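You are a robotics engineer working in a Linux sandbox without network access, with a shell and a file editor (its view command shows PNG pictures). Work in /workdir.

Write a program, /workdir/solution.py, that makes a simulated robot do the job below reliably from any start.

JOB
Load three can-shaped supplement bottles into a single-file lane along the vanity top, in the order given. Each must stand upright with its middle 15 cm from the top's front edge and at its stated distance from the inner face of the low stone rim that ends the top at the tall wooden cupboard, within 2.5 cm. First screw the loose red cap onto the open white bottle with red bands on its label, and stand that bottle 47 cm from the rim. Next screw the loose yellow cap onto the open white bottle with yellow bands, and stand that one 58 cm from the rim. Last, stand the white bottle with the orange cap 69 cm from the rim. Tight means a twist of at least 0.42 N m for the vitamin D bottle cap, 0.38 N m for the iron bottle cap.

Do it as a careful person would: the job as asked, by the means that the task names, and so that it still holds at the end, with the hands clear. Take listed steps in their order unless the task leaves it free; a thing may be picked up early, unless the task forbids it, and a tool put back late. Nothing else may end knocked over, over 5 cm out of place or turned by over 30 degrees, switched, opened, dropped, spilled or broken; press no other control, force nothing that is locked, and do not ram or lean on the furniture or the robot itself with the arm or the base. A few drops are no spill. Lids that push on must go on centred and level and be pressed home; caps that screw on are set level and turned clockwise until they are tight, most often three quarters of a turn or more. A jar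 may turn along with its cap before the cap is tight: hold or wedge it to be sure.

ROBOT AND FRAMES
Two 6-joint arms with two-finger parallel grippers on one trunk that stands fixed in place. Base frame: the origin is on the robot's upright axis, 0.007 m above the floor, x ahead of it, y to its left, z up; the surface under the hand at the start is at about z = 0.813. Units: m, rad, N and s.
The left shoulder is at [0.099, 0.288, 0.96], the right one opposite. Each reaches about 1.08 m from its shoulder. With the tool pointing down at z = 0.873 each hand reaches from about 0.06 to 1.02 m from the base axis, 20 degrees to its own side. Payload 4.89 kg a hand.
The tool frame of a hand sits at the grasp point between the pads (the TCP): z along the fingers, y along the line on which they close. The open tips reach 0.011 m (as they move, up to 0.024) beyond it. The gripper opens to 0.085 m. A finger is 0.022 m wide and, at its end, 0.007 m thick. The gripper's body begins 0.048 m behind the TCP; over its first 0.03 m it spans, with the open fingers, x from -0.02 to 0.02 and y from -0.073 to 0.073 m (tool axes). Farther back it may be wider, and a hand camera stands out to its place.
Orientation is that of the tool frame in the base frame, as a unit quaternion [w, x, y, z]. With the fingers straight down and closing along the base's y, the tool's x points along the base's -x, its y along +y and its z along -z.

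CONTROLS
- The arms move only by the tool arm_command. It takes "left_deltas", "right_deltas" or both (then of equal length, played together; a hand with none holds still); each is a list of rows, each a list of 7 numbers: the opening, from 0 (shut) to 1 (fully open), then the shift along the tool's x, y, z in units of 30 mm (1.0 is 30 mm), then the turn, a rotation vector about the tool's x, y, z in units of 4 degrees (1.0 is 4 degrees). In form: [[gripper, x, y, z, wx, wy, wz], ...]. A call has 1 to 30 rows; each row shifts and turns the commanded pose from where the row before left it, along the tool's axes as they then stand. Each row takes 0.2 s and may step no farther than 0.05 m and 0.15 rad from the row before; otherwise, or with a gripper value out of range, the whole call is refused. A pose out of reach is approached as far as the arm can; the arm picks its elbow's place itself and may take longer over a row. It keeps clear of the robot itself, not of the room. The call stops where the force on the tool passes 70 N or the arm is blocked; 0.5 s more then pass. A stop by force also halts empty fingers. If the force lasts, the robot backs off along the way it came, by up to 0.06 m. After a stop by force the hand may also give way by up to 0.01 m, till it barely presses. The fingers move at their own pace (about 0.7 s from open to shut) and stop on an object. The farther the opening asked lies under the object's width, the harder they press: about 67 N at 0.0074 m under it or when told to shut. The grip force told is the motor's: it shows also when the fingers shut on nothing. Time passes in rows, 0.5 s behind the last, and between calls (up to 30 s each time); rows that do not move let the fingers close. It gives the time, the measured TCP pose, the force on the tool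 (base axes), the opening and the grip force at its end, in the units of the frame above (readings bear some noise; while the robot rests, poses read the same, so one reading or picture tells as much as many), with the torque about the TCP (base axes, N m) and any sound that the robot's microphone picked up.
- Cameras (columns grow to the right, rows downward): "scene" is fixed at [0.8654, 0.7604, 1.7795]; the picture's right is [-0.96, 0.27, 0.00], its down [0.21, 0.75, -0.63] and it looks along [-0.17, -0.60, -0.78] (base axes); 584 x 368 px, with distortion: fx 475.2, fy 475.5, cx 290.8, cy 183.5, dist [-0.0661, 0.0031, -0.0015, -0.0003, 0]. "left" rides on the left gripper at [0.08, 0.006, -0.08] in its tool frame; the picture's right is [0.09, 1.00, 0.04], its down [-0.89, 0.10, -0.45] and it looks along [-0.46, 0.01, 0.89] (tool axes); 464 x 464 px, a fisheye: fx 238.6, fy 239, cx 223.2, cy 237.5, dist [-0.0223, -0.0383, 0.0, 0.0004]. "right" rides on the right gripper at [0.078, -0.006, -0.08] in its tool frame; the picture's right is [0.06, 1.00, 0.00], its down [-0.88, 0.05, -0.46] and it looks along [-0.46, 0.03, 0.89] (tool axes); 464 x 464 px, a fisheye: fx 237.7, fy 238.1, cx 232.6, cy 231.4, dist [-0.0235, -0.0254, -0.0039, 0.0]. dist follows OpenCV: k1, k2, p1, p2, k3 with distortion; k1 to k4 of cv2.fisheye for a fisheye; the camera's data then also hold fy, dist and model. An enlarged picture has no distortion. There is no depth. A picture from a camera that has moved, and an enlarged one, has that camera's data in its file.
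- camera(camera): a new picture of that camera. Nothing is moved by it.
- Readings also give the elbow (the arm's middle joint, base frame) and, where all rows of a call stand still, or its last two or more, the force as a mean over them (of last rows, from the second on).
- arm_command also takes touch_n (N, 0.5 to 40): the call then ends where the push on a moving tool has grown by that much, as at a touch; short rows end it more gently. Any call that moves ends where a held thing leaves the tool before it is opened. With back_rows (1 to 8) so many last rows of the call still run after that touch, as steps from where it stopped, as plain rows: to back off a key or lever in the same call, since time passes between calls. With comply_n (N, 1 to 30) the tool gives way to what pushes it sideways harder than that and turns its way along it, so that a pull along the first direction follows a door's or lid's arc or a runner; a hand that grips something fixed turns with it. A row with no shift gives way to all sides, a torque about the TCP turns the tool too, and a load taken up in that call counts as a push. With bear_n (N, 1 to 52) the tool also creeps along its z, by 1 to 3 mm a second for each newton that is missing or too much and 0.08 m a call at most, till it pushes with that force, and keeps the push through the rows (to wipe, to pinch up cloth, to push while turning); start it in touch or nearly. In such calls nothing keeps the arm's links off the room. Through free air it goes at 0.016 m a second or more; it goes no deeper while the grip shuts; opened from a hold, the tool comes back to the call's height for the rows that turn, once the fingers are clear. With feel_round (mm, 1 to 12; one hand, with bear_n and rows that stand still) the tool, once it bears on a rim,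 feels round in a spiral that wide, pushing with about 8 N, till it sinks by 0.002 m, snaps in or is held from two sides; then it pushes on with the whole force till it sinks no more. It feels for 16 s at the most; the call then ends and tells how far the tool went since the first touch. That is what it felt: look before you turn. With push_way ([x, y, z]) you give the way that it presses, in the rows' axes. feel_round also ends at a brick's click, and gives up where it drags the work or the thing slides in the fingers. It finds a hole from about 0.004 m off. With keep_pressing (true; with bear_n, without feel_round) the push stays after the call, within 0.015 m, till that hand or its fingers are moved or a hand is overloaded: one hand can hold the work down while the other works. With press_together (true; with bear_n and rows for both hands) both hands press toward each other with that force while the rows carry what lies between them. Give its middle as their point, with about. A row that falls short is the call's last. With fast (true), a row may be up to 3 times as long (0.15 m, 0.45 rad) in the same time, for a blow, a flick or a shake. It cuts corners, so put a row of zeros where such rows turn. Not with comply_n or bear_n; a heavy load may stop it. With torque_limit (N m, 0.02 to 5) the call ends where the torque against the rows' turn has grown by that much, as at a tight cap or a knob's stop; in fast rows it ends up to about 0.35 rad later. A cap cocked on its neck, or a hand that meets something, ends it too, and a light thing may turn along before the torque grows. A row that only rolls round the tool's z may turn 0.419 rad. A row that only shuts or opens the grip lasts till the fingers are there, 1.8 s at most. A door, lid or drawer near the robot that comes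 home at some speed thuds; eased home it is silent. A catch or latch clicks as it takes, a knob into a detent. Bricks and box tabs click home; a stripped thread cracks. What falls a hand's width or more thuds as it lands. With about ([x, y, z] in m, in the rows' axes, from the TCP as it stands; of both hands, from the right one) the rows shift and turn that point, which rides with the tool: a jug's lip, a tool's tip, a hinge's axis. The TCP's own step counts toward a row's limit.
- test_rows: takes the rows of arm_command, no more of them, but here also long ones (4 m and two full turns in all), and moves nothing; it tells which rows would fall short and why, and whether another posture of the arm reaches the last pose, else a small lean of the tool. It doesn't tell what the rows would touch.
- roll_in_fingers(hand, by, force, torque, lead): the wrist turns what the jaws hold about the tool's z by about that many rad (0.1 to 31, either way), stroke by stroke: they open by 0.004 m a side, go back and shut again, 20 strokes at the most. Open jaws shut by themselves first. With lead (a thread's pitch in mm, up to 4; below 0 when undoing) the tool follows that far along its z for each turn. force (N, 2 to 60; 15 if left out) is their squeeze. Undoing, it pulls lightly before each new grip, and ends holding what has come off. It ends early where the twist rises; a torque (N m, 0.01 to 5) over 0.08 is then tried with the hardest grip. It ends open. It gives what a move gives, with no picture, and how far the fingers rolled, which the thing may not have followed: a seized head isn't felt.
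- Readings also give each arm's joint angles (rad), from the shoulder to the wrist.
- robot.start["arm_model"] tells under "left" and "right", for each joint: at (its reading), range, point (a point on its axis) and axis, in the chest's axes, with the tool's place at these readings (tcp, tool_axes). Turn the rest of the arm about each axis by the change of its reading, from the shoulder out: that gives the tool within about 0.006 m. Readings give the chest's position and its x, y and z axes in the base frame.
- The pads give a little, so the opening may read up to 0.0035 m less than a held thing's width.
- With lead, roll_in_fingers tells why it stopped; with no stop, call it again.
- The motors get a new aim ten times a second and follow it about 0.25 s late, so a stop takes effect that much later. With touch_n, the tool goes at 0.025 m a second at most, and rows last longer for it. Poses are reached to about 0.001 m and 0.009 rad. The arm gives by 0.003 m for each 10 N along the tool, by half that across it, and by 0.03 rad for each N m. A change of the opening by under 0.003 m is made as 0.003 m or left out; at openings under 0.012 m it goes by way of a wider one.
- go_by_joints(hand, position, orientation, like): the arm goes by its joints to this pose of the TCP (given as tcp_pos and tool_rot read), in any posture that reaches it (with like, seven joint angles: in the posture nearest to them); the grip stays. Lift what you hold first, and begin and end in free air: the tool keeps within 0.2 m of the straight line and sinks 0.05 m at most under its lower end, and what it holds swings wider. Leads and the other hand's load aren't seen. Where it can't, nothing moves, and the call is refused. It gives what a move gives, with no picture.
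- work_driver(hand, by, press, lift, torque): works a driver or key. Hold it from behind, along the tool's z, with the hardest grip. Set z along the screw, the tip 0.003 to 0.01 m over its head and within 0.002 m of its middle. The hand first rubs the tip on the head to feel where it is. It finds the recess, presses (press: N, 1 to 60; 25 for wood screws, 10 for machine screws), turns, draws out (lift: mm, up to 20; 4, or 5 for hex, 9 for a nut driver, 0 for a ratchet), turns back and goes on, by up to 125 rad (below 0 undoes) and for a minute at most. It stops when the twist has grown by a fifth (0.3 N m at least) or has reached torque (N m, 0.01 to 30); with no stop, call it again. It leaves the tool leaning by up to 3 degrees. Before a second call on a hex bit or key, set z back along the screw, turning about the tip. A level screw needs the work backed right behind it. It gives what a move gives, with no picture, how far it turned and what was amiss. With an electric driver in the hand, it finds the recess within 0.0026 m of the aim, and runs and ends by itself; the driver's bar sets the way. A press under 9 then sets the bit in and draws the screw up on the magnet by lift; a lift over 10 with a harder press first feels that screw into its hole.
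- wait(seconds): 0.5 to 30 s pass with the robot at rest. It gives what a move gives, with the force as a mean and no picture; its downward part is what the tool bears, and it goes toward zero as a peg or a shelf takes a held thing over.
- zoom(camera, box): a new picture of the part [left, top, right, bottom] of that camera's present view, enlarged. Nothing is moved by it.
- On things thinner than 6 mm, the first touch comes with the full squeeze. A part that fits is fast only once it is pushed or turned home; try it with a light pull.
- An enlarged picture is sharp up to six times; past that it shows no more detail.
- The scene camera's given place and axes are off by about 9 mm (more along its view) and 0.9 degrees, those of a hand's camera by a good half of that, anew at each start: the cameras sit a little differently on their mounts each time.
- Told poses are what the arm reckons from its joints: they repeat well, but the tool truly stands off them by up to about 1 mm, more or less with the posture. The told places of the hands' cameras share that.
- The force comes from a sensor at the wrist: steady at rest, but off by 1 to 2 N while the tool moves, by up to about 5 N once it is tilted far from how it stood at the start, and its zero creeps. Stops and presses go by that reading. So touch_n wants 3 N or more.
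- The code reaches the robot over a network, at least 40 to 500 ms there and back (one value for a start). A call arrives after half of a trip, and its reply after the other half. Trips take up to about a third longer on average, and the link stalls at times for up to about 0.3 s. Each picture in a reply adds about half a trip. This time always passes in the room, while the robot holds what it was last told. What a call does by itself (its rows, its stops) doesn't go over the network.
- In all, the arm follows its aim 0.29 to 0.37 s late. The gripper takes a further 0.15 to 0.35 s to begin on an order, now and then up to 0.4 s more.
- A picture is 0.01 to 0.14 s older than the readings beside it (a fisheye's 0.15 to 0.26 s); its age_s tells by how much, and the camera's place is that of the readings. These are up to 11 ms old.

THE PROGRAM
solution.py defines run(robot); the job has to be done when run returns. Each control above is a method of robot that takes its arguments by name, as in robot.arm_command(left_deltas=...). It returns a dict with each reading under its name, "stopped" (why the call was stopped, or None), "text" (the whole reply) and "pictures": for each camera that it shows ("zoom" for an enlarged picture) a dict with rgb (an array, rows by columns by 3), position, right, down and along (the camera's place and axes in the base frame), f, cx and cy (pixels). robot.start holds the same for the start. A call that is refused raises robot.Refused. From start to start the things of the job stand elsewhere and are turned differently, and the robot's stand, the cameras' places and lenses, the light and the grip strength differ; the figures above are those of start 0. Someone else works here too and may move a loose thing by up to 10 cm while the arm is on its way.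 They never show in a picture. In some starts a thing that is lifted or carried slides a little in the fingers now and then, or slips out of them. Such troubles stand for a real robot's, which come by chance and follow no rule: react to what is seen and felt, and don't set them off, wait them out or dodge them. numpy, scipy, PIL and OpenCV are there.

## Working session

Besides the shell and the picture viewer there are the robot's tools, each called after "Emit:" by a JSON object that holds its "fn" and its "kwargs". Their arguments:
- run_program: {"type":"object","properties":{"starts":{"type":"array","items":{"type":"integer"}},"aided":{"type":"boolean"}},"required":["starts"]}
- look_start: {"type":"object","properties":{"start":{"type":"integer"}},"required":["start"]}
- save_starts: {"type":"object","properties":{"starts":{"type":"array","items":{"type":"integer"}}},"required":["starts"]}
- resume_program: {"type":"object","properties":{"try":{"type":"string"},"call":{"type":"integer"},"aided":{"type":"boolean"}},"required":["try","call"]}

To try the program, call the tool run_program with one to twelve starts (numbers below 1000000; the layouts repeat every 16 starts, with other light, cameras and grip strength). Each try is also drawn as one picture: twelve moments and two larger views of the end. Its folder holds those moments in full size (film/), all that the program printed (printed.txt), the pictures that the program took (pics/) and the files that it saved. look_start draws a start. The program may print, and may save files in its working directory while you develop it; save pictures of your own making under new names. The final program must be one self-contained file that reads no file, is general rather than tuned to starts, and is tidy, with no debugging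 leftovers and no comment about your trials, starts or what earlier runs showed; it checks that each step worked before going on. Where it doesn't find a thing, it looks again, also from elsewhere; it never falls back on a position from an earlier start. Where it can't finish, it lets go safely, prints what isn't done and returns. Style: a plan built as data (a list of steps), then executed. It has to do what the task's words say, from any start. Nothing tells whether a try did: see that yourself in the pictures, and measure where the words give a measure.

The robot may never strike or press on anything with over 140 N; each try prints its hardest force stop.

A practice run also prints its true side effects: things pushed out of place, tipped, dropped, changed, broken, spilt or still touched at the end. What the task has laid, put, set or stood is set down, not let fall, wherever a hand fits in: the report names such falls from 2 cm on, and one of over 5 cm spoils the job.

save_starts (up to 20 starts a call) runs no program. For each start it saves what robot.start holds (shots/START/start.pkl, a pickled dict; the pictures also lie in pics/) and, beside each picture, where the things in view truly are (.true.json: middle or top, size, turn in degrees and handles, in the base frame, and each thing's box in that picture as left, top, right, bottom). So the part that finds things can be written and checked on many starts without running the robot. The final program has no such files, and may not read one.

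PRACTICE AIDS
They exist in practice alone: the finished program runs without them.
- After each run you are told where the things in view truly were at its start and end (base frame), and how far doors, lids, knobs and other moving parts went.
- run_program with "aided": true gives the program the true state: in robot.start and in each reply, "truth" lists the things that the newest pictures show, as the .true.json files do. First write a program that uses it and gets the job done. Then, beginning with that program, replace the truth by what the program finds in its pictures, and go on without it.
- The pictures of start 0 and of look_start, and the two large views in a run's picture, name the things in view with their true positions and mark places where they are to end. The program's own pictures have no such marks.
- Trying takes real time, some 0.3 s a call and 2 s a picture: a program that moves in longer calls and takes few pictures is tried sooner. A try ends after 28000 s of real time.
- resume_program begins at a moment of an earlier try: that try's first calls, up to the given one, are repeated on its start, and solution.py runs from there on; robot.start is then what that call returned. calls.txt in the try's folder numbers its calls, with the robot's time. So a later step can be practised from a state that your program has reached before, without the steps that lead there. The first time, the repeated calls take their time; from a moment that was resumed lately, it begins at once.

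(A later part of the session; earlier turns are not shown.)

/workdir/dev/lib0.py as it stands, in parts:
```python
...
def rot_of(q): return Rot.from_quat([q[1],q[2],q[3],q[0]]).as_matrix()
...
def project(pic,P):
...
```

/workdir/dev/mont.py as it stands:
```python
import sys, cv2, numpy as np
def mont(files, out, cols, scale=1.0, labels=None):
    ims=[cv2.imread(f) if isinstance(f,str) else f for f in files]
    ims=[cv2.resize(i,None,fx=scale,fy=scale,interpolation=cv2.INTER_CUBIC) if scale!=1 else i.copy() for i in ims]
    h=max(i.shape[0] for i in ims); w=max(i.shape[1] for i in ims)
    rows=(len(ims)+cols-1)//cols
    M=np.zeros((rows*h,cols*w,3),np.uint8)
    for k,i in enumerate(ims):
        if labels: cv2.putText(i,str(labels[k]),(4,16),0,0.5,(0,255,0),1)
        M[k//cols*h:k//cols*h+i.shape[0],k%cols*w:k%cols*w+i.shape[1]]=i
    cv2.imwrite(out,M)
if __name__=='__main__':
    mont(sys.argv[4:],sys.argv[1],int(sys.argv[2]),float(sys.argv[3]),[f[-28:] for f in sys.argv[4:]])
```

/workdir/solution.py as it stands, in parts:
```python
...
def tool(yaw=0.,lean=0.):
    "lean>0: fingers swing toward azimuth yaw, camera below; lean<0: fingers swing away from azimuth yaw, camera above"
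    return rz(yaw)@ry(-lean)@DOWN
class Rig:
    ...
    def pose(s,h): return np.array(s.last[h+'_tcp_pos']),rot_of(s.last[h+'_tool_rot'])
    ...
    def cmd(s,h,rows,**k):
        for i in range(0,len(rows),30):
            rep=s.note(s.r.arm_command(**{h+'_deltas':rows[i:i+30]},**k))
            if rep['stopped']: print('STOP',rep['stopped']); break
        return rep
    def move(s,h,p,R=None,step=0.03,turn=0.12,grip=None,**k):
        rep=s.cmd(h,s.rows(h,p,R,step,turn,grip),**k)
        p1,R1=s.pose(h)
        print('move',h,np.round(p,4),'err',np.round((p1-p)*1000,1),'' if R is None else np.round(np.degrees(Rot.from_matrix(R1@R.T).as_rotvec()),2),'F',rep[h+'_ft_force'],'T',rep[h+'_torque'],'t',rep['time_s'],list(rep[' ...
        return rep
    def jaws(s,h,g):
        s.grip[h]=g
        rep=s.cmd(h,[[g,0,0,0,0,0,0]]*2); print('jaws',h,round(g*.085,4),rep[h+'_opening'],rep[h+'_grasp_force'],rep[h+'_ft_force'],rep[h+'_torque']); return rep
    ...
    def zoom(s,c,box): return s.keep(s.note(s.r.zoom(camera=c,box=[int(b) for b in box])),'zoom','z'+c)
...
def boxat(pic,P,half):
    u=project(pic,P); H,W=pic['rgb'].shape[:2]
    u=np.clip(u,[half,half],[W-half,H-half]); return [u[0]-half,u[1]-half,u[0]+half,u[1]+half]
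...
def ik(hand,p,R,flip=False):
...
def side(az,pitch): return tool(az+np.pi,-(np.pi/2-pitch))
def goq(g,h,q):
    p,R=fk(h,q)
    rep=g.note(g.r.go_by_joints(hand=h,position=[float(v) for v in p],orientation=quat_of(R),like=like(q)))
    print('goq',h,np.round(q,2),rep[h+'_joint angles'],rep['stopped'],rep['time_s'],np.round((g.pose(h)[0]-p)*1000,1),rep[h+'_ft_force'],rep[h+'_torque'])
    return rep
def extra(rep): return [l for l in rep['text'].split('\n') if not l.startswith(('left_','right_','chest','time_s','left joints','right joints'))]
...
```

Emit:
{"fn": "run_program", "kwargs": {"starts": [1], "aided": true}}

```text
start 1: the program ran to its end; ended at 24 s after 23 calls; force stops 0; side effects: none; picture: runs/003_start1/film.png
truly, at the start (base frame, m): iron bottle middle [0.549, 0.079, 0.851], turned -29.0 degrees; middle of the vanity top top [0.837, 0.063, 0.811], turned -89.0 degrees; vitamin D bottle middle [0.517, 0.299, 0.855], turned 152.0 degrees; vitamin C bottle middle [0.954, -0.102, 0.848], turned -85.0 degrees; vitamin D tablet middle [0.524, 0.294, 0.821], turned 147.0 degrees; vitamin D tablet middle [0.518, 0.308, 0.821], turned 147.0 degrees; vitamin D tablet middle [0.509, 0.296, 0.821], turned 147.0 degrees; cough syrup cap middle [0.53, -0.327, 0.899], turned -158.0 degrees; vitamin D bottle cap middle [0.714, 0.211, 0.817], turned -78.0 degrees; antacid flip lid middle [0.576, -0.378, 0.931], turned to -0.0 degrees (shut 0.0, open 165.0); antacid bottle cap middle [0.576, -0.378, 0.924], turned -149.0 degrees; printer power key middle [0.798, 0.289, 0.855], slid to -0.0 (shut 0.0, open 0.002); next name key middle [0.819, 0.263, 0.855], slid to -0.0 (shut 0.0, open 0.002); iron bottle cap middle [0.711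, 0.09, 0.817], turned -90.0 degrees; print key middle [0.84, 0.236, 0.855], slid to -0.0 (shut 0.0, open 0.002); cough syrup bottle middle [0.53, -0.327, 0.858], turned -158.0 degrees
truly, at the end (base frame, m): iron bottle middle [0.549, 0.079, 0.851], turned -29.0 degrees; middle of the vanity top top [0.837, 0.063, 0.811], turned -89.0 degrees; vitamin D bottle middle [0.517, 0.299, 0.855], turned 152.0 degrees; vitamin C bottle middle [0.954, -0.102, 0.848], turned -85.0 degrees; printer power key middle [0.798, 0.289, 0.855], slid to -0.0 (shut 0.0, open 0.002); vitamin D bottle cap middle [0.714, 0.211, 0.817], turned -78.0 degrees; next name key middle [0.819, 0.263, 0.855], slid to -0.0 (shut 0.0, open 0.002); print key middle [0.84, 0.236, 0.855], slid to -0.0 (shut 0.0, open 0.002); vitamin D tablet middle [0.524, 0.294, 0.821], turned 147.0 degrees; vitamin D tablet middle [0.518, 0.308, 0.821], turned 147.0 degrees; vitamin D tablet middle [0.509, 0.296, 0.821], turned 147.0 degrees; iron bottle cap middle [0.711, 0.09, 0.817], turned -90.0 degrees; cough syrup cap middle [0.53, -0.327, 0.899], turned -158.0 degrees; iron tablet middle [0.544, 0.072, 0.821], turned -59.0 degrees; label printer middle [0.874, 0.284, 0.833], turned -51.0 degrees; antacid flip lid middle [0.576, -0.378, 0.931], turned to -0.0 degrees (shut 0.0, open 165.0)
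truly, parts that move: antacid flip lid turns from 0 (shut) to 165 (open) degrees: -0 at the start, -0 to -0 on the way, -0 at the end; printer power key slides from 0 (shut) to 2 (open) mm: -0 at the start, -0 to -0 on the way, -0 at the end; next name key slides from 0 (shut) to 2 (open) mm: -0 at the start, -0 to -0 on the way, -0 at the end; print key slides from 0 (shut) to 2 (open) mm: -0 at the start, -0 to -0 on the way, -0 at the end
goq right [-0.11  0.11  1.86  0.4  -0.19 -0.  ] [-0.11, 0.106, 0.0, 1.862, 0.394, -0.192, -0.002] None 3.0 [ 0.6 -0.   0.6] [-2.2, 4.0, -2.0] [0.25, -0.21, -0.43]
[]
move right [ 0.55 -0.1   1.16] err [-1.   0.  -0.3] [-0.13 -0.12  0.2 ] F [-2.1, 4.5, -2.8] T [0.54, -0.14, -0.38] t 4.7 []
move left [0.6534 0.2344 1.12  ] err [-0.  -0.2 -0.5] [ 0.13  0.1  -0.06] F [-0.2, -0.7, 0.0] T [0.1, -0.02, -0.04] t 6.1 []
jaws left 0.085 0.0852 0.0 [-0.3, -0.4, 0.1] [0.05, -0.04, -0.03]
move left [0.6534 0.2344 1.12  ] err [0.2 0.6 0.6] [ 0.13  0.1  -0.06] F [-0.7, 0.0, 0.2] T [-0.02, -0.11, -0.02] t 9.8 []
jaws left 0.051 0.0512 0.0 [-0.5, -0.2, 0.7] [0.03, -0.07, -0.02]
move left [0.6534 0.2344 1.12  ] err [0.4 0.2 0.5] [-0.21 -0.3   0.1 ] F [-0.1, -0.5, 0.4] T [0.06, 0.0, -0.02] t 15.6 []
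jaws left 0.051 0.0512 0.3 [-0.3, -0.3, 0.2] [0.03, -0.02, -0.02]
move left [0.6534 0.2344 1.12  ] err [ 0.7  0.2 -0.6] [ 0.02  0.16 -0.06] F [-0.4, -0.3, 0.0] T [0.06, -0.05, -0.02] t 19.4 []
jaws left 0.085 0.0852 0.0 [-0.2, -0.5, 0.0] [0.07, -0.03, -0.01]
```

```bash
cd /workdir; cat dev/lib0.py dev/kin0.py > dev/l0.py; cat > /tmp/t.py <<'E'
import sys; sys.path.insert(0,'dev')
from l0 import *; from mont import mont; import glob
ims=[]
fs=sorted(glob.glob('runs/003_start1/p0*_z*.pkl'))
for k,f in enumerate(fs):
    p=pickle.load(open(f,'rb')); s=p['state']; print(f,p['f'],p['cx'],p['cy'],p['rgb'].shape,s['text'][:80])
    if k<4:
        P=np.array(s['left_tcp_pos']); R=rot_of(s['left_tool_rot']); ax=R[:,0] if k<2 else R[:,1]
        a,b=np.meshgrid(np.arange(-.125,.125,.0005),np.arange(-.2,.04,.0005))
        uv=project(p,P+a[...,None]*ax+b[...,None]*R[:,2]).astype(np.float32)
        im=cv2.remap(p['rgb'][...,::-1],uv[...,0],uv[...,1],1); im=((im/255.)**.6*255).astype(np.uint8)
        for x in range(10,500,40): im[::4,x]=(0,0,255) if x==250 else (255,0,0)
        for y in range(0,480,40): im[y,::4]=(0,0,255) if y==400 else (255,0,0)
        ims.append(im)
    else: ims.append(p['rgb'][...,::-1].copy())
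mont([ims[i] for i in(1,2,3,4,6,7)],'view/a.png',3)
E
python3 /tmp/t.py
```

```text
runs/003_start1/p001_zright.pkl 708.6 260.4 225.2 (464, 464, 3) 3.05 times; it has an f, cx and cy of its own
runs/003_start1/p003_zright.pkl 708.6 260.2 228.6 (464, 464, 3) 3.05 times; it has an f, cx and cy of its own
runs/003_start1/p005_zright.pkl 708.6 260.2 228.6 (464, 464, 3) 3.05 times; it has an f, cx and cy of its own
runs/003_start1/p007_zright.pkl 708.6 260.4 225.2 (464, 464, 3) 3.05 times; it has an f, cx and cy of its own
runs/003_start1/p008_zright.pkl 108.2 231.8 231.8 (464, 464, 3) 0.47 times; it has an f, cx and cy of its own
runs/003_start1/p009_zright.pkl 108.2 231.8 231.8 (464, 464, 3) 0.47 times; it has an f, cx and cy of its own
runs/003_start1/p010_zright.pkl 188.4 245.4 191.0 (464, 464, 3) 0.81 times; it has an f, cx and cy of its own
runs/003_start1/p011_zleft.pkl 108.2 231.8 231.8 (464, 464, 3) 0.47 times; it has an f, cx and cy of its own
runs/003_start1/p012_zleft.pkl 108.2 231.8 231.8 (464, 464, 3) 0.47 times; it has an f, cx and cy of its own
```

View /workdir/view/a.png

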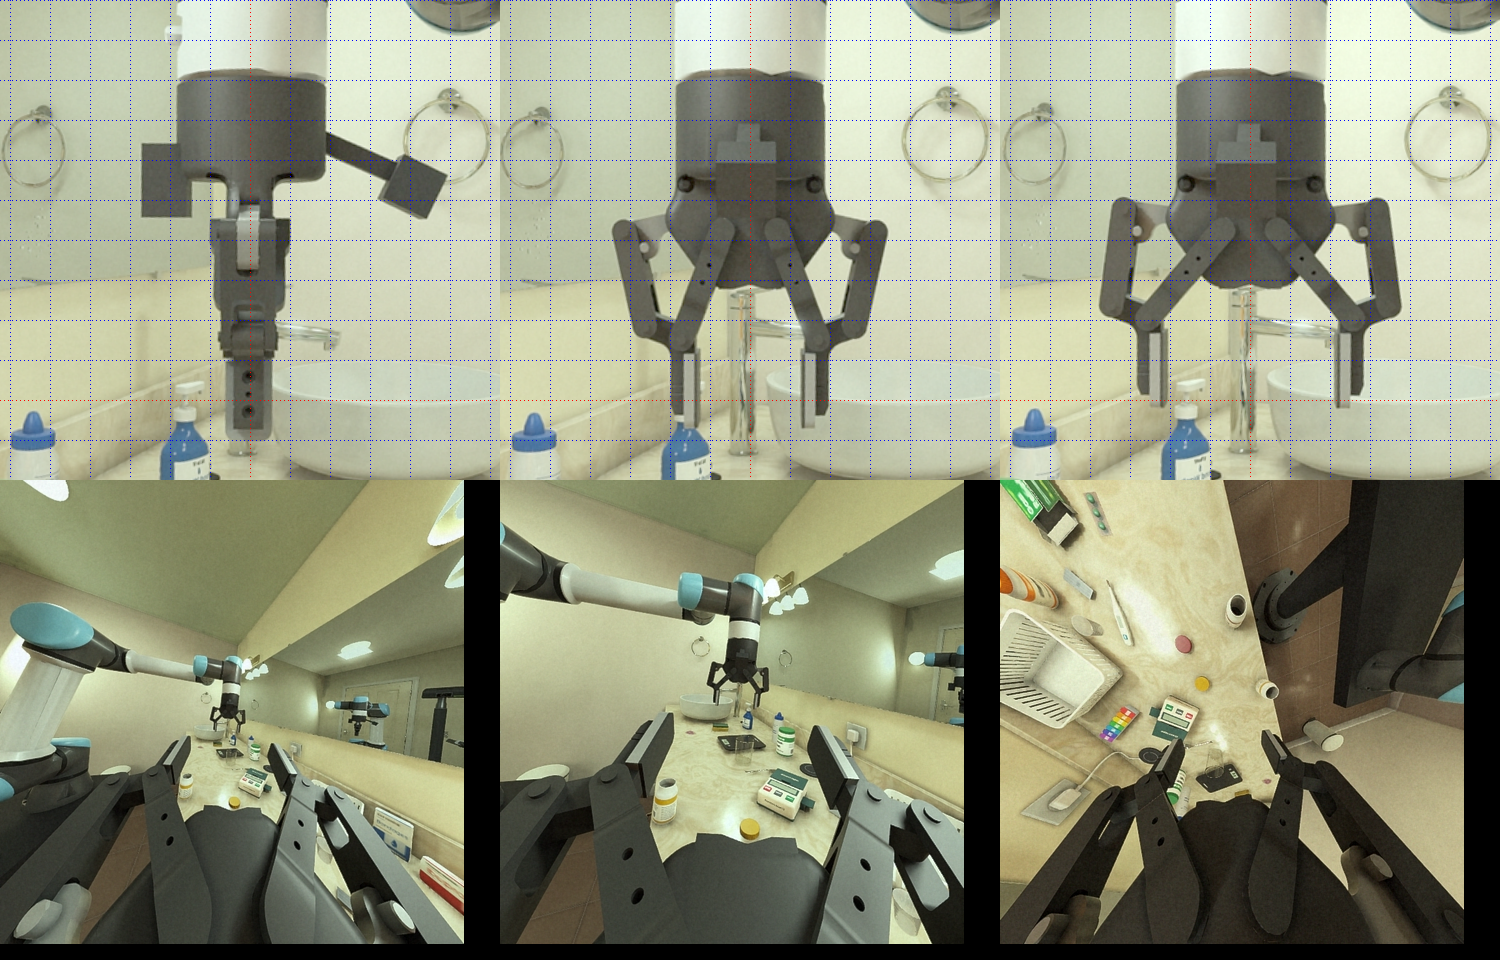

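```bash
cd /workdir; cat dev/l0.py > solution.py; cat >> solution.py <<'E'
def run(robot):
    g=Rig(robot); T=g.truth
    B=np.array(T['iron bottle']['centre']); C=np.array(T['iron bottle cap']['centre']); z0=T['iron bottle']['foot_top_z'][0]
    def st(tag,rep):
        p,R=g.pose('left'); print(tag,'t',rep['time_s'],'z',round(p[2]-z0,4),'xy',np.round((p-B)[:2]*1000,1),'yaw',round(np.degrees(np.arctan2(-R[1,0],-R[0,0])),1),'F',rep['left_ft_force'],'T',rep['left_torque'],'rF',rep['right_ft_force'],'rT',rep['right_torque'],rep['left_opening'],rep['left_grasp_force'],rep['stopped'],extra(rep))
    def look():
        z=g.zoom('right',[130,130,334,334]); print('   ',[(n,T[n].get('centre'),T[n].get('yaw'),T[n].get('tilt'),T[n].get('foot_top_z')) for n in('iron bottle','iron bottle cap')])
    az=np.radians(60); Rh=side(az,np.radians(12)); P=np.array([B[0],B[1],z0+0.035]); back=-0.08*Rh[:,2]
    goq(g,'right',ik('right',P+back+[0,0,0.2],Rh,True))
    g.move('right',P+back,Rh); look(); g.move('right',P,Rh,step=0.015)
    for w in(0.052,0.047,0.044): g.jaws('right',w/.085)
    look()
    Rt=tool(0)
    g.move('left',[C[0],C[1],z0+0.2],Rt)
    g.move('left',[C[0],C[1],z0+0.04],Rt,grip=0.06/.085)
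    st('touch',g.move('left',[C[0],C[1],z0+0.01],Rt,step=0.002,touch_n=3))
    g.move('left',[C[0],C[1],z0+0.024],Rt)
    for w in(0.048,0.043,0.040,0.036): g.jaws('left',w/.085)
    g.zoom('left',[130,200,334,404])
    g.move('left',[C[0],C[1],z0+0.15],Rt)
    y0=np.radians(-65); Rt=tool(y0)
    g.move('left',[C[0],C[1],z0+0.15],Rt)
    g.move('left',[B[0],B[1],z0+0.15],Rt)
    g.move('left',[B[0],B[1],z0+0.115],Rt); look()
    st('seat',g.move('left',[B[0],B[1],z0+0.085],Rt,step=0.001,touch_n=4)); look()
    g.zoom('scene',boxat(robot.start['pictures']['scene'],B+[0,0,.06],60))
    gr=g.grip['left']
    st('bear',g.cmd('left',[[gr,0,0,0,0,0,0]]*4,bear_n=8))
    for k in range(5):
        tight=False
        for j in range(4):
            rep=g.cmd('left',[[gr,0,0,0,0,0,1.35]]*5,bear_n=8,torque_limit=0.3); st('turn',rep)
            if rep['stopped']: tight=True; break
        look()
        if tight: break
        g.jaws('left',0.054/.085)
        st('back',g.move('left',g.pose('left')[0],Rt))
        g.jaws('left',gr)
    for k in range(12):
        st('tight',g.cmd('left',[[gr,0,0,0,0,0,0.25]]*2))
        if k%4==3: look()
E
```

```text
(no output)
```

Emit:
{"fn": "run_program", "kwargs": {"starts": [1], "aided": true}}

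```text
start 1: the program ran to its end; ended at 115 s after 69 calls; force stops 0; side effects: iron is still touched; iron/cap is still touched; picture: runs/004_start1/film.png
truly, at the start (base frame, m): iron bottle middle [0.549, 0.079, 0.851], turned -29.0 degrees; middle of the vanity top top [0.837, 0.063, 0.811], turned -89.0 degrees; vitamin D bottle middle [0.517, 0.299, 0.855], turned 152.0 degrees; vitamin C bottle middle [0.954, -0.102, 0.848], turned -85.0 degrees; vitamin D tablet middle [0.524, 0.294, 0.821], turned 147.0 degrees; vitamin D tablet middle [0.518, 0.308, 0.821], turned 147.0 degrees; vitamin D tablet middle [0.509, 0.296, 0.821], turned 147.0 degrees; cough syrup cap middle [0.53, -0.327, 0.899], turned -158.0 degrees; vitamin D bottle cap middle [0.714, 0.211, 0.817], turned -78.0 degrees; antacid flip lid middle [0.576, -0.378, 0.931], turned to -0.0 degrees (shut 0.0, open 165.0); antacid bottle cap middle [0.576, -0.378, 0.924], turned -149.0 degrees; printer power key middle [0.798, 0.289, 0.855], slid to -0.0 (shut 0.0, open 0.002); next name key middle [0.819, 0.263, 0.855], slid to -0.0 (shut 0.0, open 0.002); iron bottle cap middle [0.711, 0.09, 0.817], turned -90.0 degrees; print key middle [0.84, 0.236, 0.855], slid to -0.0 (shut 0.0, open 0.002); cough syrup bottle middle [0.53, -0.327, 0.858], turned -158.0 degrees
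truly, at the end (base frame, m): iron bottle middle [0.55, 0.078, 0.851], turned -53.0 degrees; middle of the vanity top top [0.837, 0.063, 0.811], turned -89.0 degrees; vitamin D bottle middle [0.517, 0.299, 0.855], turned 152.0 degrees; vitamin C bottle middle [0.954, -0.102, 0.848], turned -85.0 degrees; iron bottle cap middle [0.55, 0.078, 0.887], turned 164.0 degrees; vitamin D bottle cap middle [0.714, 0.211, 0.817], turned -78.0 degrees; vitamin D tablet middle [0.524, 0.294, 0.821], turned 147.0 degrees; vitamin D tablet middle [0.509, 0.296, 0.821], turned 147.0 degrees; vitamin D tablet middle [0.518, 0.308, 0.821], turned 147.0 degrees; wide drawer middle [0.662, -0.103, 0.662], slid to 0.0 (shut 0.0, open 0.34); digital thermometer middle [0.828, -0.019, 0.816], turned -111.0 degrees; thermometer key middle [0.844, 0.024, 0.822], slid to -0.0 (shut 0.0, open 0.002); softgel blister middle [0.751, -0.158, 0.814], turned -12.0 degrees; printer power key middle [0.798, 0.289, 0.855], slid to -0.0 (shut 0.0, open 0.002); next name key middle [0.819, 0.263, 0.855], slid to -0.0 (shut 0.0, open 0.002); print key middle [0.84, 0.236, 0.855], slid to -0.0 (shut 0.0, open 0.002)
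truly, parts that move: antacid flip lid turns from 0 (shut) to 165 (open) degrees: -0 at the start, -0 to -0 on the way, -0 at the end; printer power key slides from 0 (shut) to 2 (open) mm: -0 at the start, -0 to -0 on the way, -0 at the end; next name key slides from 0 (shut) to 2 (open) mm: -0 at the start, -0 to -0 on the way, -0 at the end; print key slides from 0 (shut) to 2 (open) mm: -0 at the start, -0 to -0 on the way, -0 at the end; tape cover turns from 0 (shut) to 115 (open) degrees: -0 at the start, -0 to -0 on the way, -0 at the end; wide drawer slides from 0 (shut) to 340 (open) mm: 0 at the start, 0 to 0 on the way, 0 at the end; green carton flap turns from 0 (shut) to 95 (open) degrees: 62 at the start, 62 to 62 on the way, 62 at the end; thermometer key slides from 0 (shut) to 2 (open) mm: -0 at the start, -0 to -0 on the way, -0 at the end
 row 2 (left hand): the torque grew by the amount asked; the commanded pose is now the measured one']
    [('iron bottle', [0.55, 0.078, 0.851], -33.0, 0, [0.811, 0.891]), ('iron bottle cap', [0.55, 0.079, 0.887], -174.0, 0, [0.881, 0.894])]
tight t 99.7 z 0.0839 xy [0.8 0.2] yaw -121.1 F [0.6, -0.6, 0.8] T [0.0, 0.1, 0.04] rF [-0.5, 3.4, -1.8] rT [0.13, -0.29, -0.34] 0.0436 69.3 None []
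tight t 100.9 z 0.0839 xy [0.9 0.1] yaw -122.9 F [0.0, -1.0, -0.3] T [0.06, 0.04, 0.35] rF [0.1, 3.7, -2.1] rT [0.13, -0.27, -0.59] 0.0436 68.8 None []
tight t 102.2 z 0.0839 xy [ 0.8 -0.1] yaw -124.7 F [-0.6, -1.9, 0.4] T [0.07, -0.02, 0.47] rF [-0.4, 4.4, -2.0] rT [0.13, -0.3, -0.73] 0.0436 69.3 None []
tight t 103.5 z 0.0839 xy [ 0.8 -0.1] yaw -126.6 F [0.0, -1.4, 0.2] T [0.07, 0.08, 0.43] rF [-0.2, 4.1, -1.8] rT [0.16, -0.29, -0.66] 0.0436 69.4 None []
    [('iron bottle', [0.549, 0.078, 0.851], -37.0, 0, [0.811, 0.891]), ('iron bottle cap', [0.549, 0.078, 0.887], 179.0, 0, [0.881, 0.894])]
tight t 105.1 z 0.0839 xy [1.  0.1] yaw -128.8 F [0.0, -1.8, -0.2] T [-0.04, 0.12, 0.35] rF [-0.1, 5.0, -1.9] rT [0.16, -0.3, -0.6] 0.0436 69.2 None []
tight t 106.3 z 0.0839 xy [ 1.  -0.1] yaw -131.0 F [-0.1, -1.7, -0.1] T [0.12, 0.04, 0.28] rF [-0.3, 4.3, -2.0] rT [0.14, -0.28, -0.56] 0.0436 69.2 None []
tight t 107.6 z 0.084 xy [ 0.7 -0.2] yaw -133.1 F [-0.4, -1.2, 0.1] T [0.04, -0.01, 0.17] rF [-0.3, 4.4, -1.9] rT [0.11, -0.33, -0.4] 0.0436 69.1 None []
tight t 108.9 z 0.0839 xy [ 0.9 -0.1] yaw -135.2 F [-0.3, -1.3, 0.3] T [0.0, -0.03, 0.08] rF [-0.2, 4.6, -2.1] rT [0.14, -0.29, -0.36] 0.0436 69.2 None []
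    [('iron bottle', [0.55, 0.078, 0.851], -46.0, 0, [0.811, 0.891]), ('iron bottle cap', [0.549, 0.078, 0.887], 171.0, 0, [0.881, 0.894])]
tight t 110.6 z 0.0839 xy [ 0.9 -0.2] yaw -137.2 F [0.6, -1.0, 0.1] T [0.06, 0.11, 0.13] rF [-0.6, 3.9, -2.1] rT [0.11, -0.29, -0.43] 0.0436 69.2 None []
tight t 111.8 z 0.084 xy [ 0.9 -0.3] yaw -138.9 F [0.1, -1.0, 0.0] T [0.08, 0.02, 0.26] rF [-0.2, 3.8, -2.1] rT [0.11, -0.28, -0.51] 0.0436 68.7 None []
tight t 113.1 z 0.0841 xy [1.1 0.2] yaw -140.7 F [0.1, -1.4, 0.0] T [0.08, 0.03, 0.4] rF [-0.2, 4.4, -1.9] rT [0.12, -0.34, -0.69] 0.0436 69.5 None []
tight t 114.4 z 0.084 xy [ 1.  -0.1] yaw -142.4 F [0.5, -1.4, -0.2] T [0.1, 0.09, 0.51] rF [-0.1, 3.9, -2.4] rT [0.11, -0.32, -0.74] 0.0436 69.6 None []
    [('iron bottle', [0.55, 0.078, 0.851], -53.0, 0, [0.811, 0.891]), ('iron bottle cap', [0.55, 0.078, 0.887], 164.0, 0, [0.881, 0.894])]
```

```bash
cd /workdir; grep -v "^move\|^tight\|^STOP" runs/004_start1/printed.txt | cut -c1-330 | sed 's/iron bottle//g' | awk 'NR<26 || /stopp|torque|\[\(/'; ls runs/004_start1/pics/*zoom.png | wc -l; python3 dev/mont.py view/a.png 4 0.8 $(ls runs/004_start1/pics/*zoom.png | sed -n '1,7p;11p')
```

```text
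goq right [ 0.26  0.13  1.9   0.16 -0.8  -0.21] [0.258, 0.131, 0.0, 1.895, 0.162, -0.803, -0.209] None 3.6 [0.  0.5 0.1] [-0.3, 3.5, -2.0] [0.13, -0.27, -0.24]
    [('', [0.549, 0.079, 0.851], -29.0, 0, [0.811, 0.891]), (' cap', [0.711, 0.09, 0.817], -90.0, 0, [0.811, 0.824])]
jaws right 0.052 0.0524 0.1 [-0.2, 2.8, -2.1] [0.15, -0.27, -0.18]
jaws right 0.047 0.0476 1.7 [-0.4, 2.8, -2.2] [0.14, -0.28, -0.22]
jaws right 0.044 0.0476 27.2 [0.0, 2.8, -2.2] [0.16, -0.27, -0.17]
    [('', [0.55, 0.079, 0.851], -29.0, 0, [0.811, 0.891]), (' cap', [0.711, 0.09, 0.817], -90.0, 0, [0.811, 0.824])]
touch t 21.8 z 0.0187 xy [162.7  11.3] yaw -0.0 F [-0.4, -0.3, 0.3] T [0.05, -0.03, -0.02] rF [-0.2, 2.8, -2.2] rT [0.16, -0.27, -0.2] 0.0604 0.2 stopped in row 13 (left hand): the force on the tool changed by as much as was asked; the commanded pose now lies on the row's line, as far along as the tool got ["stopped in row 13 (l
jaws left 0.048 0.0484 0.0 [-0.5, -0.3, -0.5] [0.05, -0.07, -0.03]
jaws left 0.043 0.044 3.6 [-0.3, -0.5, -0.1] [0.09, -0.04, -0.03]
jaws left 0.04 0.044 29.9 [-0.6, -0.3, -0.5] [0.06, -0.07, -0.03]
jaws left 0.036 0.044 86.5 [-0.7, -0.4, -0.4] [0.06, -0.08, -0.03]
    [('', [0.549, 0.079, 0.851], -29.0, 0, [0.811, 0.891]), (' cap', [0.55, 0.078, 0.908], -155.0, 1, [0.902, 0.915])]
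seat t 42.1 z 0.1036 xy [ 0.3 -0.3] yaw -64.8 F [0.4, -0.5, 0.4] T [0.05, 0.07, -0.02] rF [-0.2, 3.0, -2.6] rT [0.18, -0.31, -0.18] 0.044 86.4 stopped in row 16 (left hand): the force on the tool changed by as much as was asked; the commanded pose now lies on the row's line, as far along as the tool got ["stopped in row 16 (left
    [('', [0.549, 0.079, 0.851], -29.0, 0, [0.811, 0.891]), (' cap', [0.55, 0.078, 0.897], -155.0, 1, [0.89, 0.904])]
bear t 44.5 z 0.1034 xy [ 0.4 -0.2] yaw -64.8 F [-0.7, 0.0, 7.0] T [0.13, 0.12, -0.01] rF [0.0, 3.0, -2.3] rT [0.1, -0.35, -0.22] 0.044 86.4 None []
turn t 46.4 z 0.0977 xy [ 0.7 -0.1] yaw -92.1 F [-1.7, 0.7, 9.7] T [0.11, 0.17, 0.02] rF [1.3, 2.0, -2.3] rT [0.12, -0.28, -0.2] 0.044 86.5 None []
turn t 48.5 z 0.0974 xy [ 0.9 -0.1] yaw -119.2 F [-0.9, 0.3, 6.8] T [0.11, 0.22, -0.02] rF [1.3, 2.5, -2.3] rT [0.05, -0.35, -0.19] 0.044 86.1 None []
turn t 50.4 z 0.097 xy [ 0.8 -0.1] yaw -146.1 F [0.3, -1.0, 6.0] T [0.1, 0.0, -0.01] rF [0.3, 2.8, -2.2] rT [-0.03, -0.4, -0.2] 0.044 85.7 None []
turn t 52.2 z 0.0968 xy [ 0.7 -0.3] yaw -173.1 F [0.8, -0.1, 6.5] T [0.04, 0.18, 0.0] rF [-0.8, 3.3, -2.5] rT [-0.04, -0.51, -0.22] 0.044 86.4 None []
    [('', [0.549, 0.079, 0.851], -29.0, 0, [0.81, 0.891]), (' cap', [0.549, 0.079, 0.89], 96.0, 0, [0.884, 0.897])]
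jaws left 0.054 0.0544 0.1 [-0.1, -0.2, 0.1] [0.03, -0.02, -0.02]
back t 58.8 z 0.0933 xy [0.2 0.2] yaw -65.0 F [-0.2, -0.1, -0.2] T [0.03, -0.01, -0.01] rF [-0.3, 3.1, -2.3] rT [0.16, -0.29, -0.23] 0.0544 0.2 None []
jaws left 0.036 0.0436 69.2 [-0.3, -0.2, -0.1] [0.03, 0.01, 0.0]
turn t 62.4 z 0.093 xy [0.3 0.5] yaw -91.9 F [-1.3, -0.5, 7.5] T [0.19, 0.24, -0.01] rF [0.7, 3.0, -2.4] rT [0.07, -0.4, -0.23] 0.0436 69.3 None []
turn t 64.3 z 0.0927 xy [0.6 0.4] yaw -118.6 F [-1.4, 0.3, 9.3] T [0.12, 0.33, -0.01] rF [0.3, 2.9, -2.3] rT [0.02, -0.41, -0.24] 0.0436 69.6 None []
    [('', [0.549, 0.079, 0.851], -29.0, 0, [0.81, 0.891]), (' cap', [0.549, 0.079, 0.889], -11.0, 1, [0.882, 0.896])]
    [('', [0.549, 0.079, 0.851], -29.0, 0, [0.81, 0.891]), (' cap', [0.549, 0.079, 0.888], -119.0, 1, [0.881, 0.895])]
turn t 98.0 z 0.0839 xy [0.9 0.2] yaw -119.7 F [-0.5, -0.7, 0.2] T [0.02, 0.03, -0.13] rF [0.1, 3.7, -2.1] rT [0.15, -0.31, -0.14] 0.0436 69.8 stopped in row 2 (left hand): the torque grew by the amount asked; the commanded pose is now the measured one ['stopped in row 2 (left hand): the torque grew by the amount asked; the comm
    [('', [0.55, 0.078, 0.851], -33.0, 0, [0.811, 0.891]), (' cap', [0.55, 0.079, 0.887], -174.0, 0, [0.881, 0.894])]
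    [('', [0.549, 0.078, 0.851], -37.0, 0, [0.811, 0.891]), (' cap', [0.549, 0.078, 0.887], 179.0, 0, [0.881, 0.894])]
    [('', [0.55, 0.078, 0.851], -46.0, 0, [0.811, 0.891]), (' cap', [0.549, 0.078, 0.887], 171.0, 0, [0.881, 0.894])]
    [('', [0.55, 0.078, 0.851], -53.0, 0, [0.811, 0.891]), (' cap', [0.55, 0.078, 0.887], 164.0, 0, [0.881, 0.894])]
13
```

View /workdir/view/a.png

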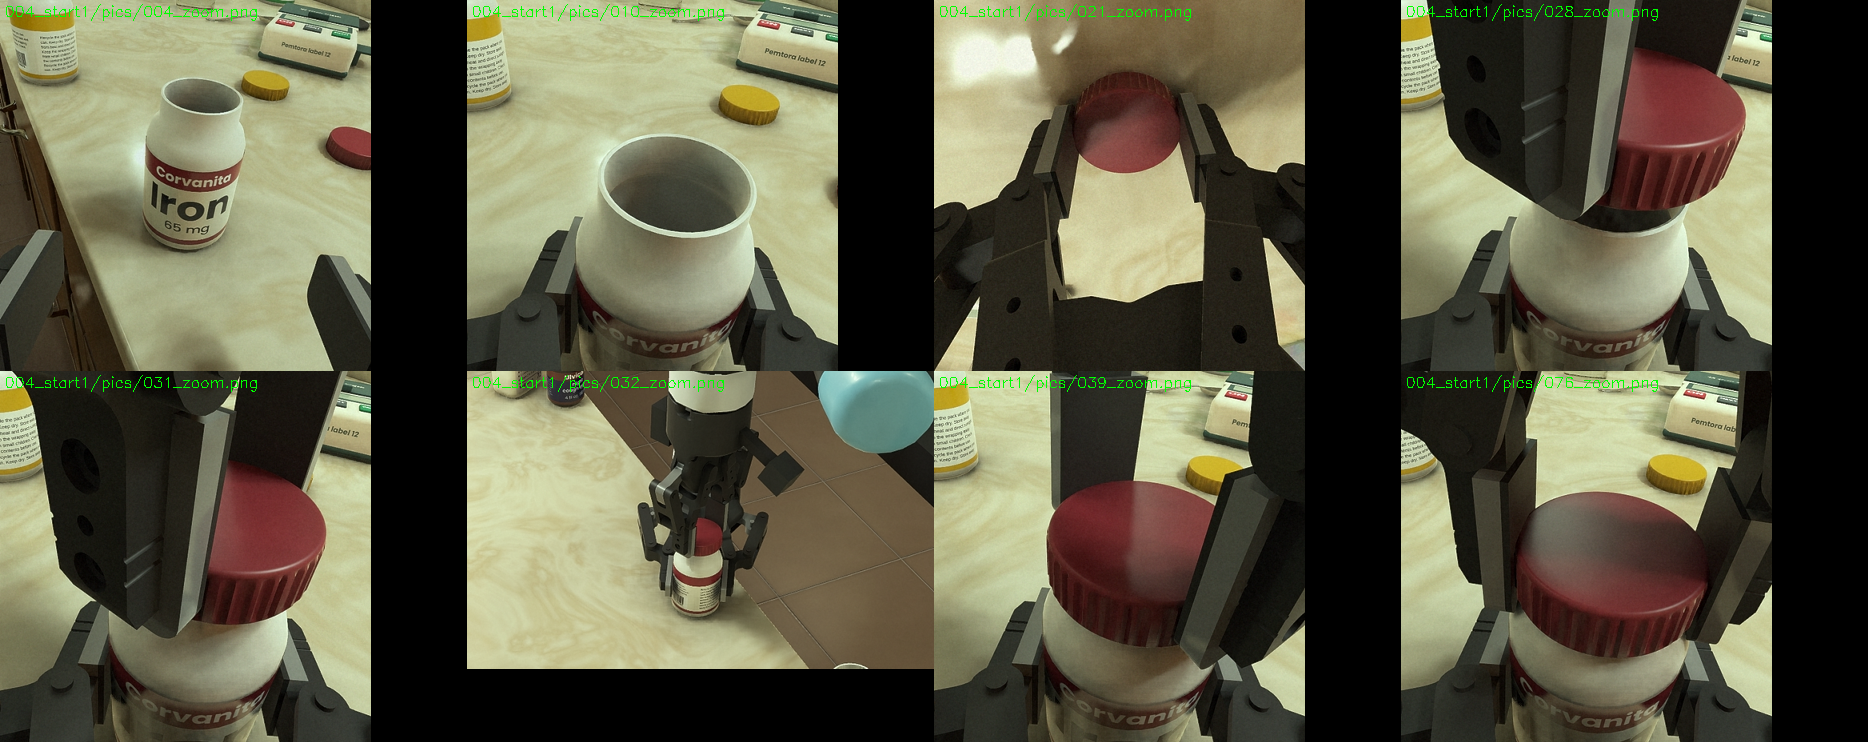

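```bash
cd /workdir; sed -n 50,56p runs/004_start1/calls.txt; cat dev/l0.py > solution.py; cat >> solution.py <<'E'
def run(robot):
    g=Rig(robot); T=g.truth; z0=0.811
    def st(tag,rep):
        p,R=g.pose('left'); print(tag,'z',round(p[2]-z0,4),'yaw',round(np.degrees(np.arctan2(-R[1,0],-R[0,0])),1),'F',rep['left_ft_force'],'T',rep['left_torque'][2],'rT',rep['right_torque'][2],rep['left_opening'],rep['right_opening'],rep['right_grasp_force'],extra(rep))
    def look():
        z=g.zoom('right',[130,130,334,334]); print('   ',[(T[n].get('yaw'),T[n].get('tilt'),T[n].get('foot_top_z')) for n in('iron bottle','iron bottle cap')])
    for w in(0.042,0.039,0.0): g.jaws('right',w/.085)
    gr=g.grip['left']=0.
    g.jaws('left',0)
    for k in range(20):
        st('tight',g.cmd('left',[[gr,0,0,0,0,0,0.125]]*2))
        if k%5==4: look()
E
```

```text
50 93.1 s arm_command
51 95.0 s arm_command
52 96.9 s arm_command
53 98.0 s arm_command
54 98.3 s zoom
55 99.7 s arm_command
56 100.9 s arm_command
```

Emit:
{"fn": "resume_program", "kwargs": {"try": "004_start1", "call": 54, "aided": true}}

```text
start 1: the program ran to its end; ended at 132 s after 28 calls; force stops 0; side effects: iron is still touched; iron/cap is still touched; picture: runs/005_start1/film.png
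truly, at the start (base frame, m): iron bottle middle [0.549, 0.079, 0.851], turned -29.0 degrees; middle of the vanity top top [0.837, 0.063, 0.811], turned -89.0 degrees; vitamin D bottle middle [0.517, 0.299, 0.855], turned 152.0 degrees; vitamin C bottle middle [0.954, -0.102, 0.848], turned -85.0 degrees; vitamin D tablet middle [0.524, 0.294, 0.821], turned 147.0 degrees; vitamin D tablet middle [0.518, 0.308, 0.821], turned 147.0 degrees; vitamin D tablet middle [0.509, 0.296, 0.821], turned 147.0 degrees; cough syrup cap middle [0.53, -0.327, 0.899], turned -158.0 degrees; vitamin D bottle cap middle [0.714, 0.211, 0.817], turned -78.0 degrees; antacid flip lid middle [0.576, -0.378, 0.931], turned to -0.0 degrees (shut 0.0, open 165.0); antacid bottle cap middle [0.576, -0.378, 0.924], turned -149.0 degrees; printer power key middle [0.798, 0.289, 0.855], slid to -0.0 (shut 0.0, open 0.002); next name key middle [0.819, 0.263, 0.855], slid to -0.0 (shut 0.0, open 0.002); iron bottle cap middle [0.711, 0.09, 0.817], turned -90.0 degrees; print key middle [0.84, 0.236, 0.855], slid to -0.0 (shut 0.0, open 0.002); cough syrup bottle middle [0.53, -0.327, 0.858], turned -158.0 degrees
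truly, at the end (base frame, m): iron bottle middle [0.55, 0.078, 0.851], turned -48.0 degrees; middle of the vanity top top [0.837, 0.063, 0.811], turned -89.0 degrees; vitamin D bottle middle [0.517, 0.299, 0.855], turned 152.0 degrees; vitamin C bottle middle [0.954, -0.102, 0.848], turned -85.0 degrees; iron bottle cap middle [0.55, 0.078, 0.887], turned 168.0 degrees; vitamin D bottle cap middle [0.714, 0.211, 0.817], turned -78.0 degrees; vitamin D tablet middle [0.524, 0.294, 0.821], turned 147.0 degrees; vitamin D tablet middle [0.509, 0.296, 0.821], turned 147.0 degrees; vitamin D tablet middle [0.518, 0.308, 0.821], turned 147.0 degrees; wide drawer middle [0.662, -0.103, 0.662], slid to 0.0 (shut 0.0, open 0.34); digital thermometer middle [0.828, -0.019, 0.816], turned -111.0 degrees; thermometer key middle [0.844, 0.024, 0.822], slid to -0.0 (shut 0.0, open 0.002); softgel blister middle [0.751, -0.158, 0.814], turned -12.0 degrees; printer power key middle [0.798, 0.289, 0.855], slid to -0.0 (shut 0.0, open 0.002); next name key middle [0.819, 0.263, 0.855], slid to -0.0 (shut 0.0, open 0.002); print key middle [0.84, 0.236, 0.855], slid to -0.0 (shut 0.0, open 0.002)
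truly, parts that move: antacid flip lid turns from 0 (shut) to 165 (open) degrees: -0 at the start, -0 to -0 on the way, -0 at the end; printer power key slides from 0 (shut) to 2 (open) mm: -0 at the start, -0 to -0 on the way, -0 at the end; next name key slides from 0 (shut) to 2 (open) mm: -0 at the start, -0 to -0 on the way, -0 at the end; print key slides from 0 (shut) to 2 (open) mm: -0 at the start, -0 to -0 on the way, -0 at the end; tape cover turns from 0 (shut) to 115 (open) degrees: -0 at the start, -0 to -0 on the way, -0 at the end; wide drawer slides from 0 (shut) to 340 (open) mm: 0 at the start, 0 to 0 on the way, 0 at the end; green carton flap turns from 0 (shut) to 95 (open) degrees: 62 at the start, 62 to 62 on the way, 62 at the end; thermometer key slides from 0 (shut) to 2 (open) mm: -0 at the start, -0 to -0 on the way, -0 at the end
jaws right 0.042 0.0476 43.4 [-0.2, 3.1, -2.1] [0.15, -0.28, -0.18]
jaws right 0.039 0.0476 87.6 [-0.1, 3.2, -2.1] [0.14, -0.29, -0.18]
jaws right 0.0 0.0476 87.6 [-0.3, 3.1, -1.9] [0.13, -0.28, -0.22]
jaws left 0.0 0.0436 89.6 [-0.6, -0.1, -0.2] [0.02, -0.08, -0.06]
tight z 0.0843 yaw -120.3 F [-0.7, -0.3, 0.1] T 0.06 rT -0.33 0.0436 0.0476 87.8 []
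tight z 0.0842 yaw -121.4 F [-0.3, -0.5, -0.2] T 0.09 rT -0.33 0.0436 0.0476 87.2 []
tight z 0.0842 yaw -122.3 F [-0.5, -0.2, 0.3] T 0.1 rT -0.36 0.0436 0.0476 87.8 []
tight z 0.0842 yaw -122.9 F [-0.4, -0.6, 0.4] T 0.35 rT -0.61 0.0436 0.0476 87.4 []
tight z 0.0842 yaw -123.4 F [-0.9, -1.0, 0.4] T 0.56 rT -0.81 0.0436 0.0476 87.7 []
    [(-34.0, 0, [0.811, 0.891]), (-177.0, 0, [0.881, 0.894])]
tight z 0.0842 yaw -124.1 F [-0.4, -2.0, -0.2] T 0.79 rT -1.08 0.0436 0.0476 87.3 []
tight z 0.0842 yaw -124.6 F [-0.5, -2.1, 0.0] T 1.02 rT -1.28 0.0436 0.0476 88.0 []
tight z 0.0843 yaw -125.7 F [-0.1, -2.0, 0.1] T 0.94 rT -1.2 0.0436 0.0476 87.4 []
tight z 0.0843 yaw -126.7 F [-1.0, -1.6, -0.1] T 0.84 rT -1.13 0.0436 0.0472 86.3 []
tight z 0.0843 yaw -128.4 F [-0.7, -1.4, -0.3] T 0.6 rT -0.91 0.0436 0.0472 85.1 []
    [(-39.0, 0, [0.811, 0.891]), (178.0, 0, [0.881, 0.894])]
tight z 0.0843 yaw -129.4 F [-0.4, -1.4, -0.1] T 0.58 rT -0.87 0.0436 0.0472 83.6 []
tight z 0.0843 yaw -130.5 F [-1.0, -2.9, 0.0] T 0.49 rT -0.76 0.0436 0.0468 82.8 []
tight z 0.0842 yaw -132.0 F [-0.7, -2.7, -0.1] T 0.33 rT -0.65 0.0436 0.0468 79.7 []
tight z 0.0843 yaw -132.8 F [-0.7, -2.1, 0.0] T 0.26 rT -0.55 0.0436 0.0464 79.3 []
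tight z 0.0843 yaw -134.5 F [-0.9, -2.9, 0.0] T -0.03 rT -0.23 0.0436 0.046 74.4 []
    [(-45.0, 1, [0.81, 0.891]), (172.0, 0, [0.881, 0.894])]
tight z 0.0843 yaw -135.4 F [-0.6, -2.9, 0.6] T 0.03 rT -0.3 0.0436 0.046 73.3 []
tight z 0.0843 yaw -136.1 F [0.3, -1.0, -0.3] T 0.17 rT -0.41 0.0436 0.0456 90.0 []
tight z 0.0843 yaw -136.8 F [-0.1, -1.4, 1.1] T 0.37 rT -0.63 0.0436 0.0456 90.7 []
tight z 0.0843 yaw -137.3 F [0.1, -1.2, 0.2] T 0.58 rT -0.81 0.0436 0.0456 90.0 []
tight z 0.0842 yaw -138.1 F [1.6, -1.4, 0.7] T 0.81 rT -1.01 0.0436 0.0456 89.4 []
    [(-48.0, 0, [0.811, 0.891]), (168.0, 0, [0.881, 0.894])]
```

```bash
cd /workdir; cat dev/l0.py > solution.py; cat >> solution.py <<'E'
def window(pic,a0,b0,a1,b1):
    c=project(pic,[pic['position']+pic['along']+a*pic['right']+b*pic['down'] for b in(b0,b1) for a in(a0,a1)])
    return [max(c[0,0],c[2,0]),max(c[0,1],c[1,1]),min(c[1,0],c[3,0]),min(c[2,1],c[3,1])]
VIEWS={'left':[(0.55,0.45,0,0),(0.52,0.30,0,-10),(0.55,0.12,0,0),(0.72,0.10,-10,0),(0.72,0.28,0,0),(0.66,0.40,-70,10),(0.68,0.50,-125,-10),(0.70,0.32,-155,0),(0.70,0.15,-140,-15)],
'right':[(0.55,-0.28,0,0),(0.62,-0.30,-80,10),(0.70,-0.12,-75,15),(0.76,-0.22,0,0),(0.76,-0.06,0,0),(0.55,-0.02,10,0),(0.66,-0.15,70,10),(0.70,-0.02,140,-15),(0.70,-0.2,160,0)]}
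def run(robot):
    g=Rig(robot); T=g.truth
    for h,s in(('left',1),('right',-1)):
        o='right' if h=='left' else 'left'
        g.move(o,[0.40,-s*0.40 if o=='right' else 0.55,1.2],tool())
        box=window(robot.start['pictures'][h],-.68,-1.1,.68,.26)
        for x,y,yaw,lean in VIEWS[h]:
            g.move(h,[x,y,1.12],tool(np.radians(yaw),np.radians(lean)),step=.045,turn=.14)
            g.zoom(h,box)
    pickle.dump(T,open('truth.pkl','wb'))
import builtins
def print(*a): builtins.print(*a,file=open('log.txt','a'))
E
```

```text
(no output)
```

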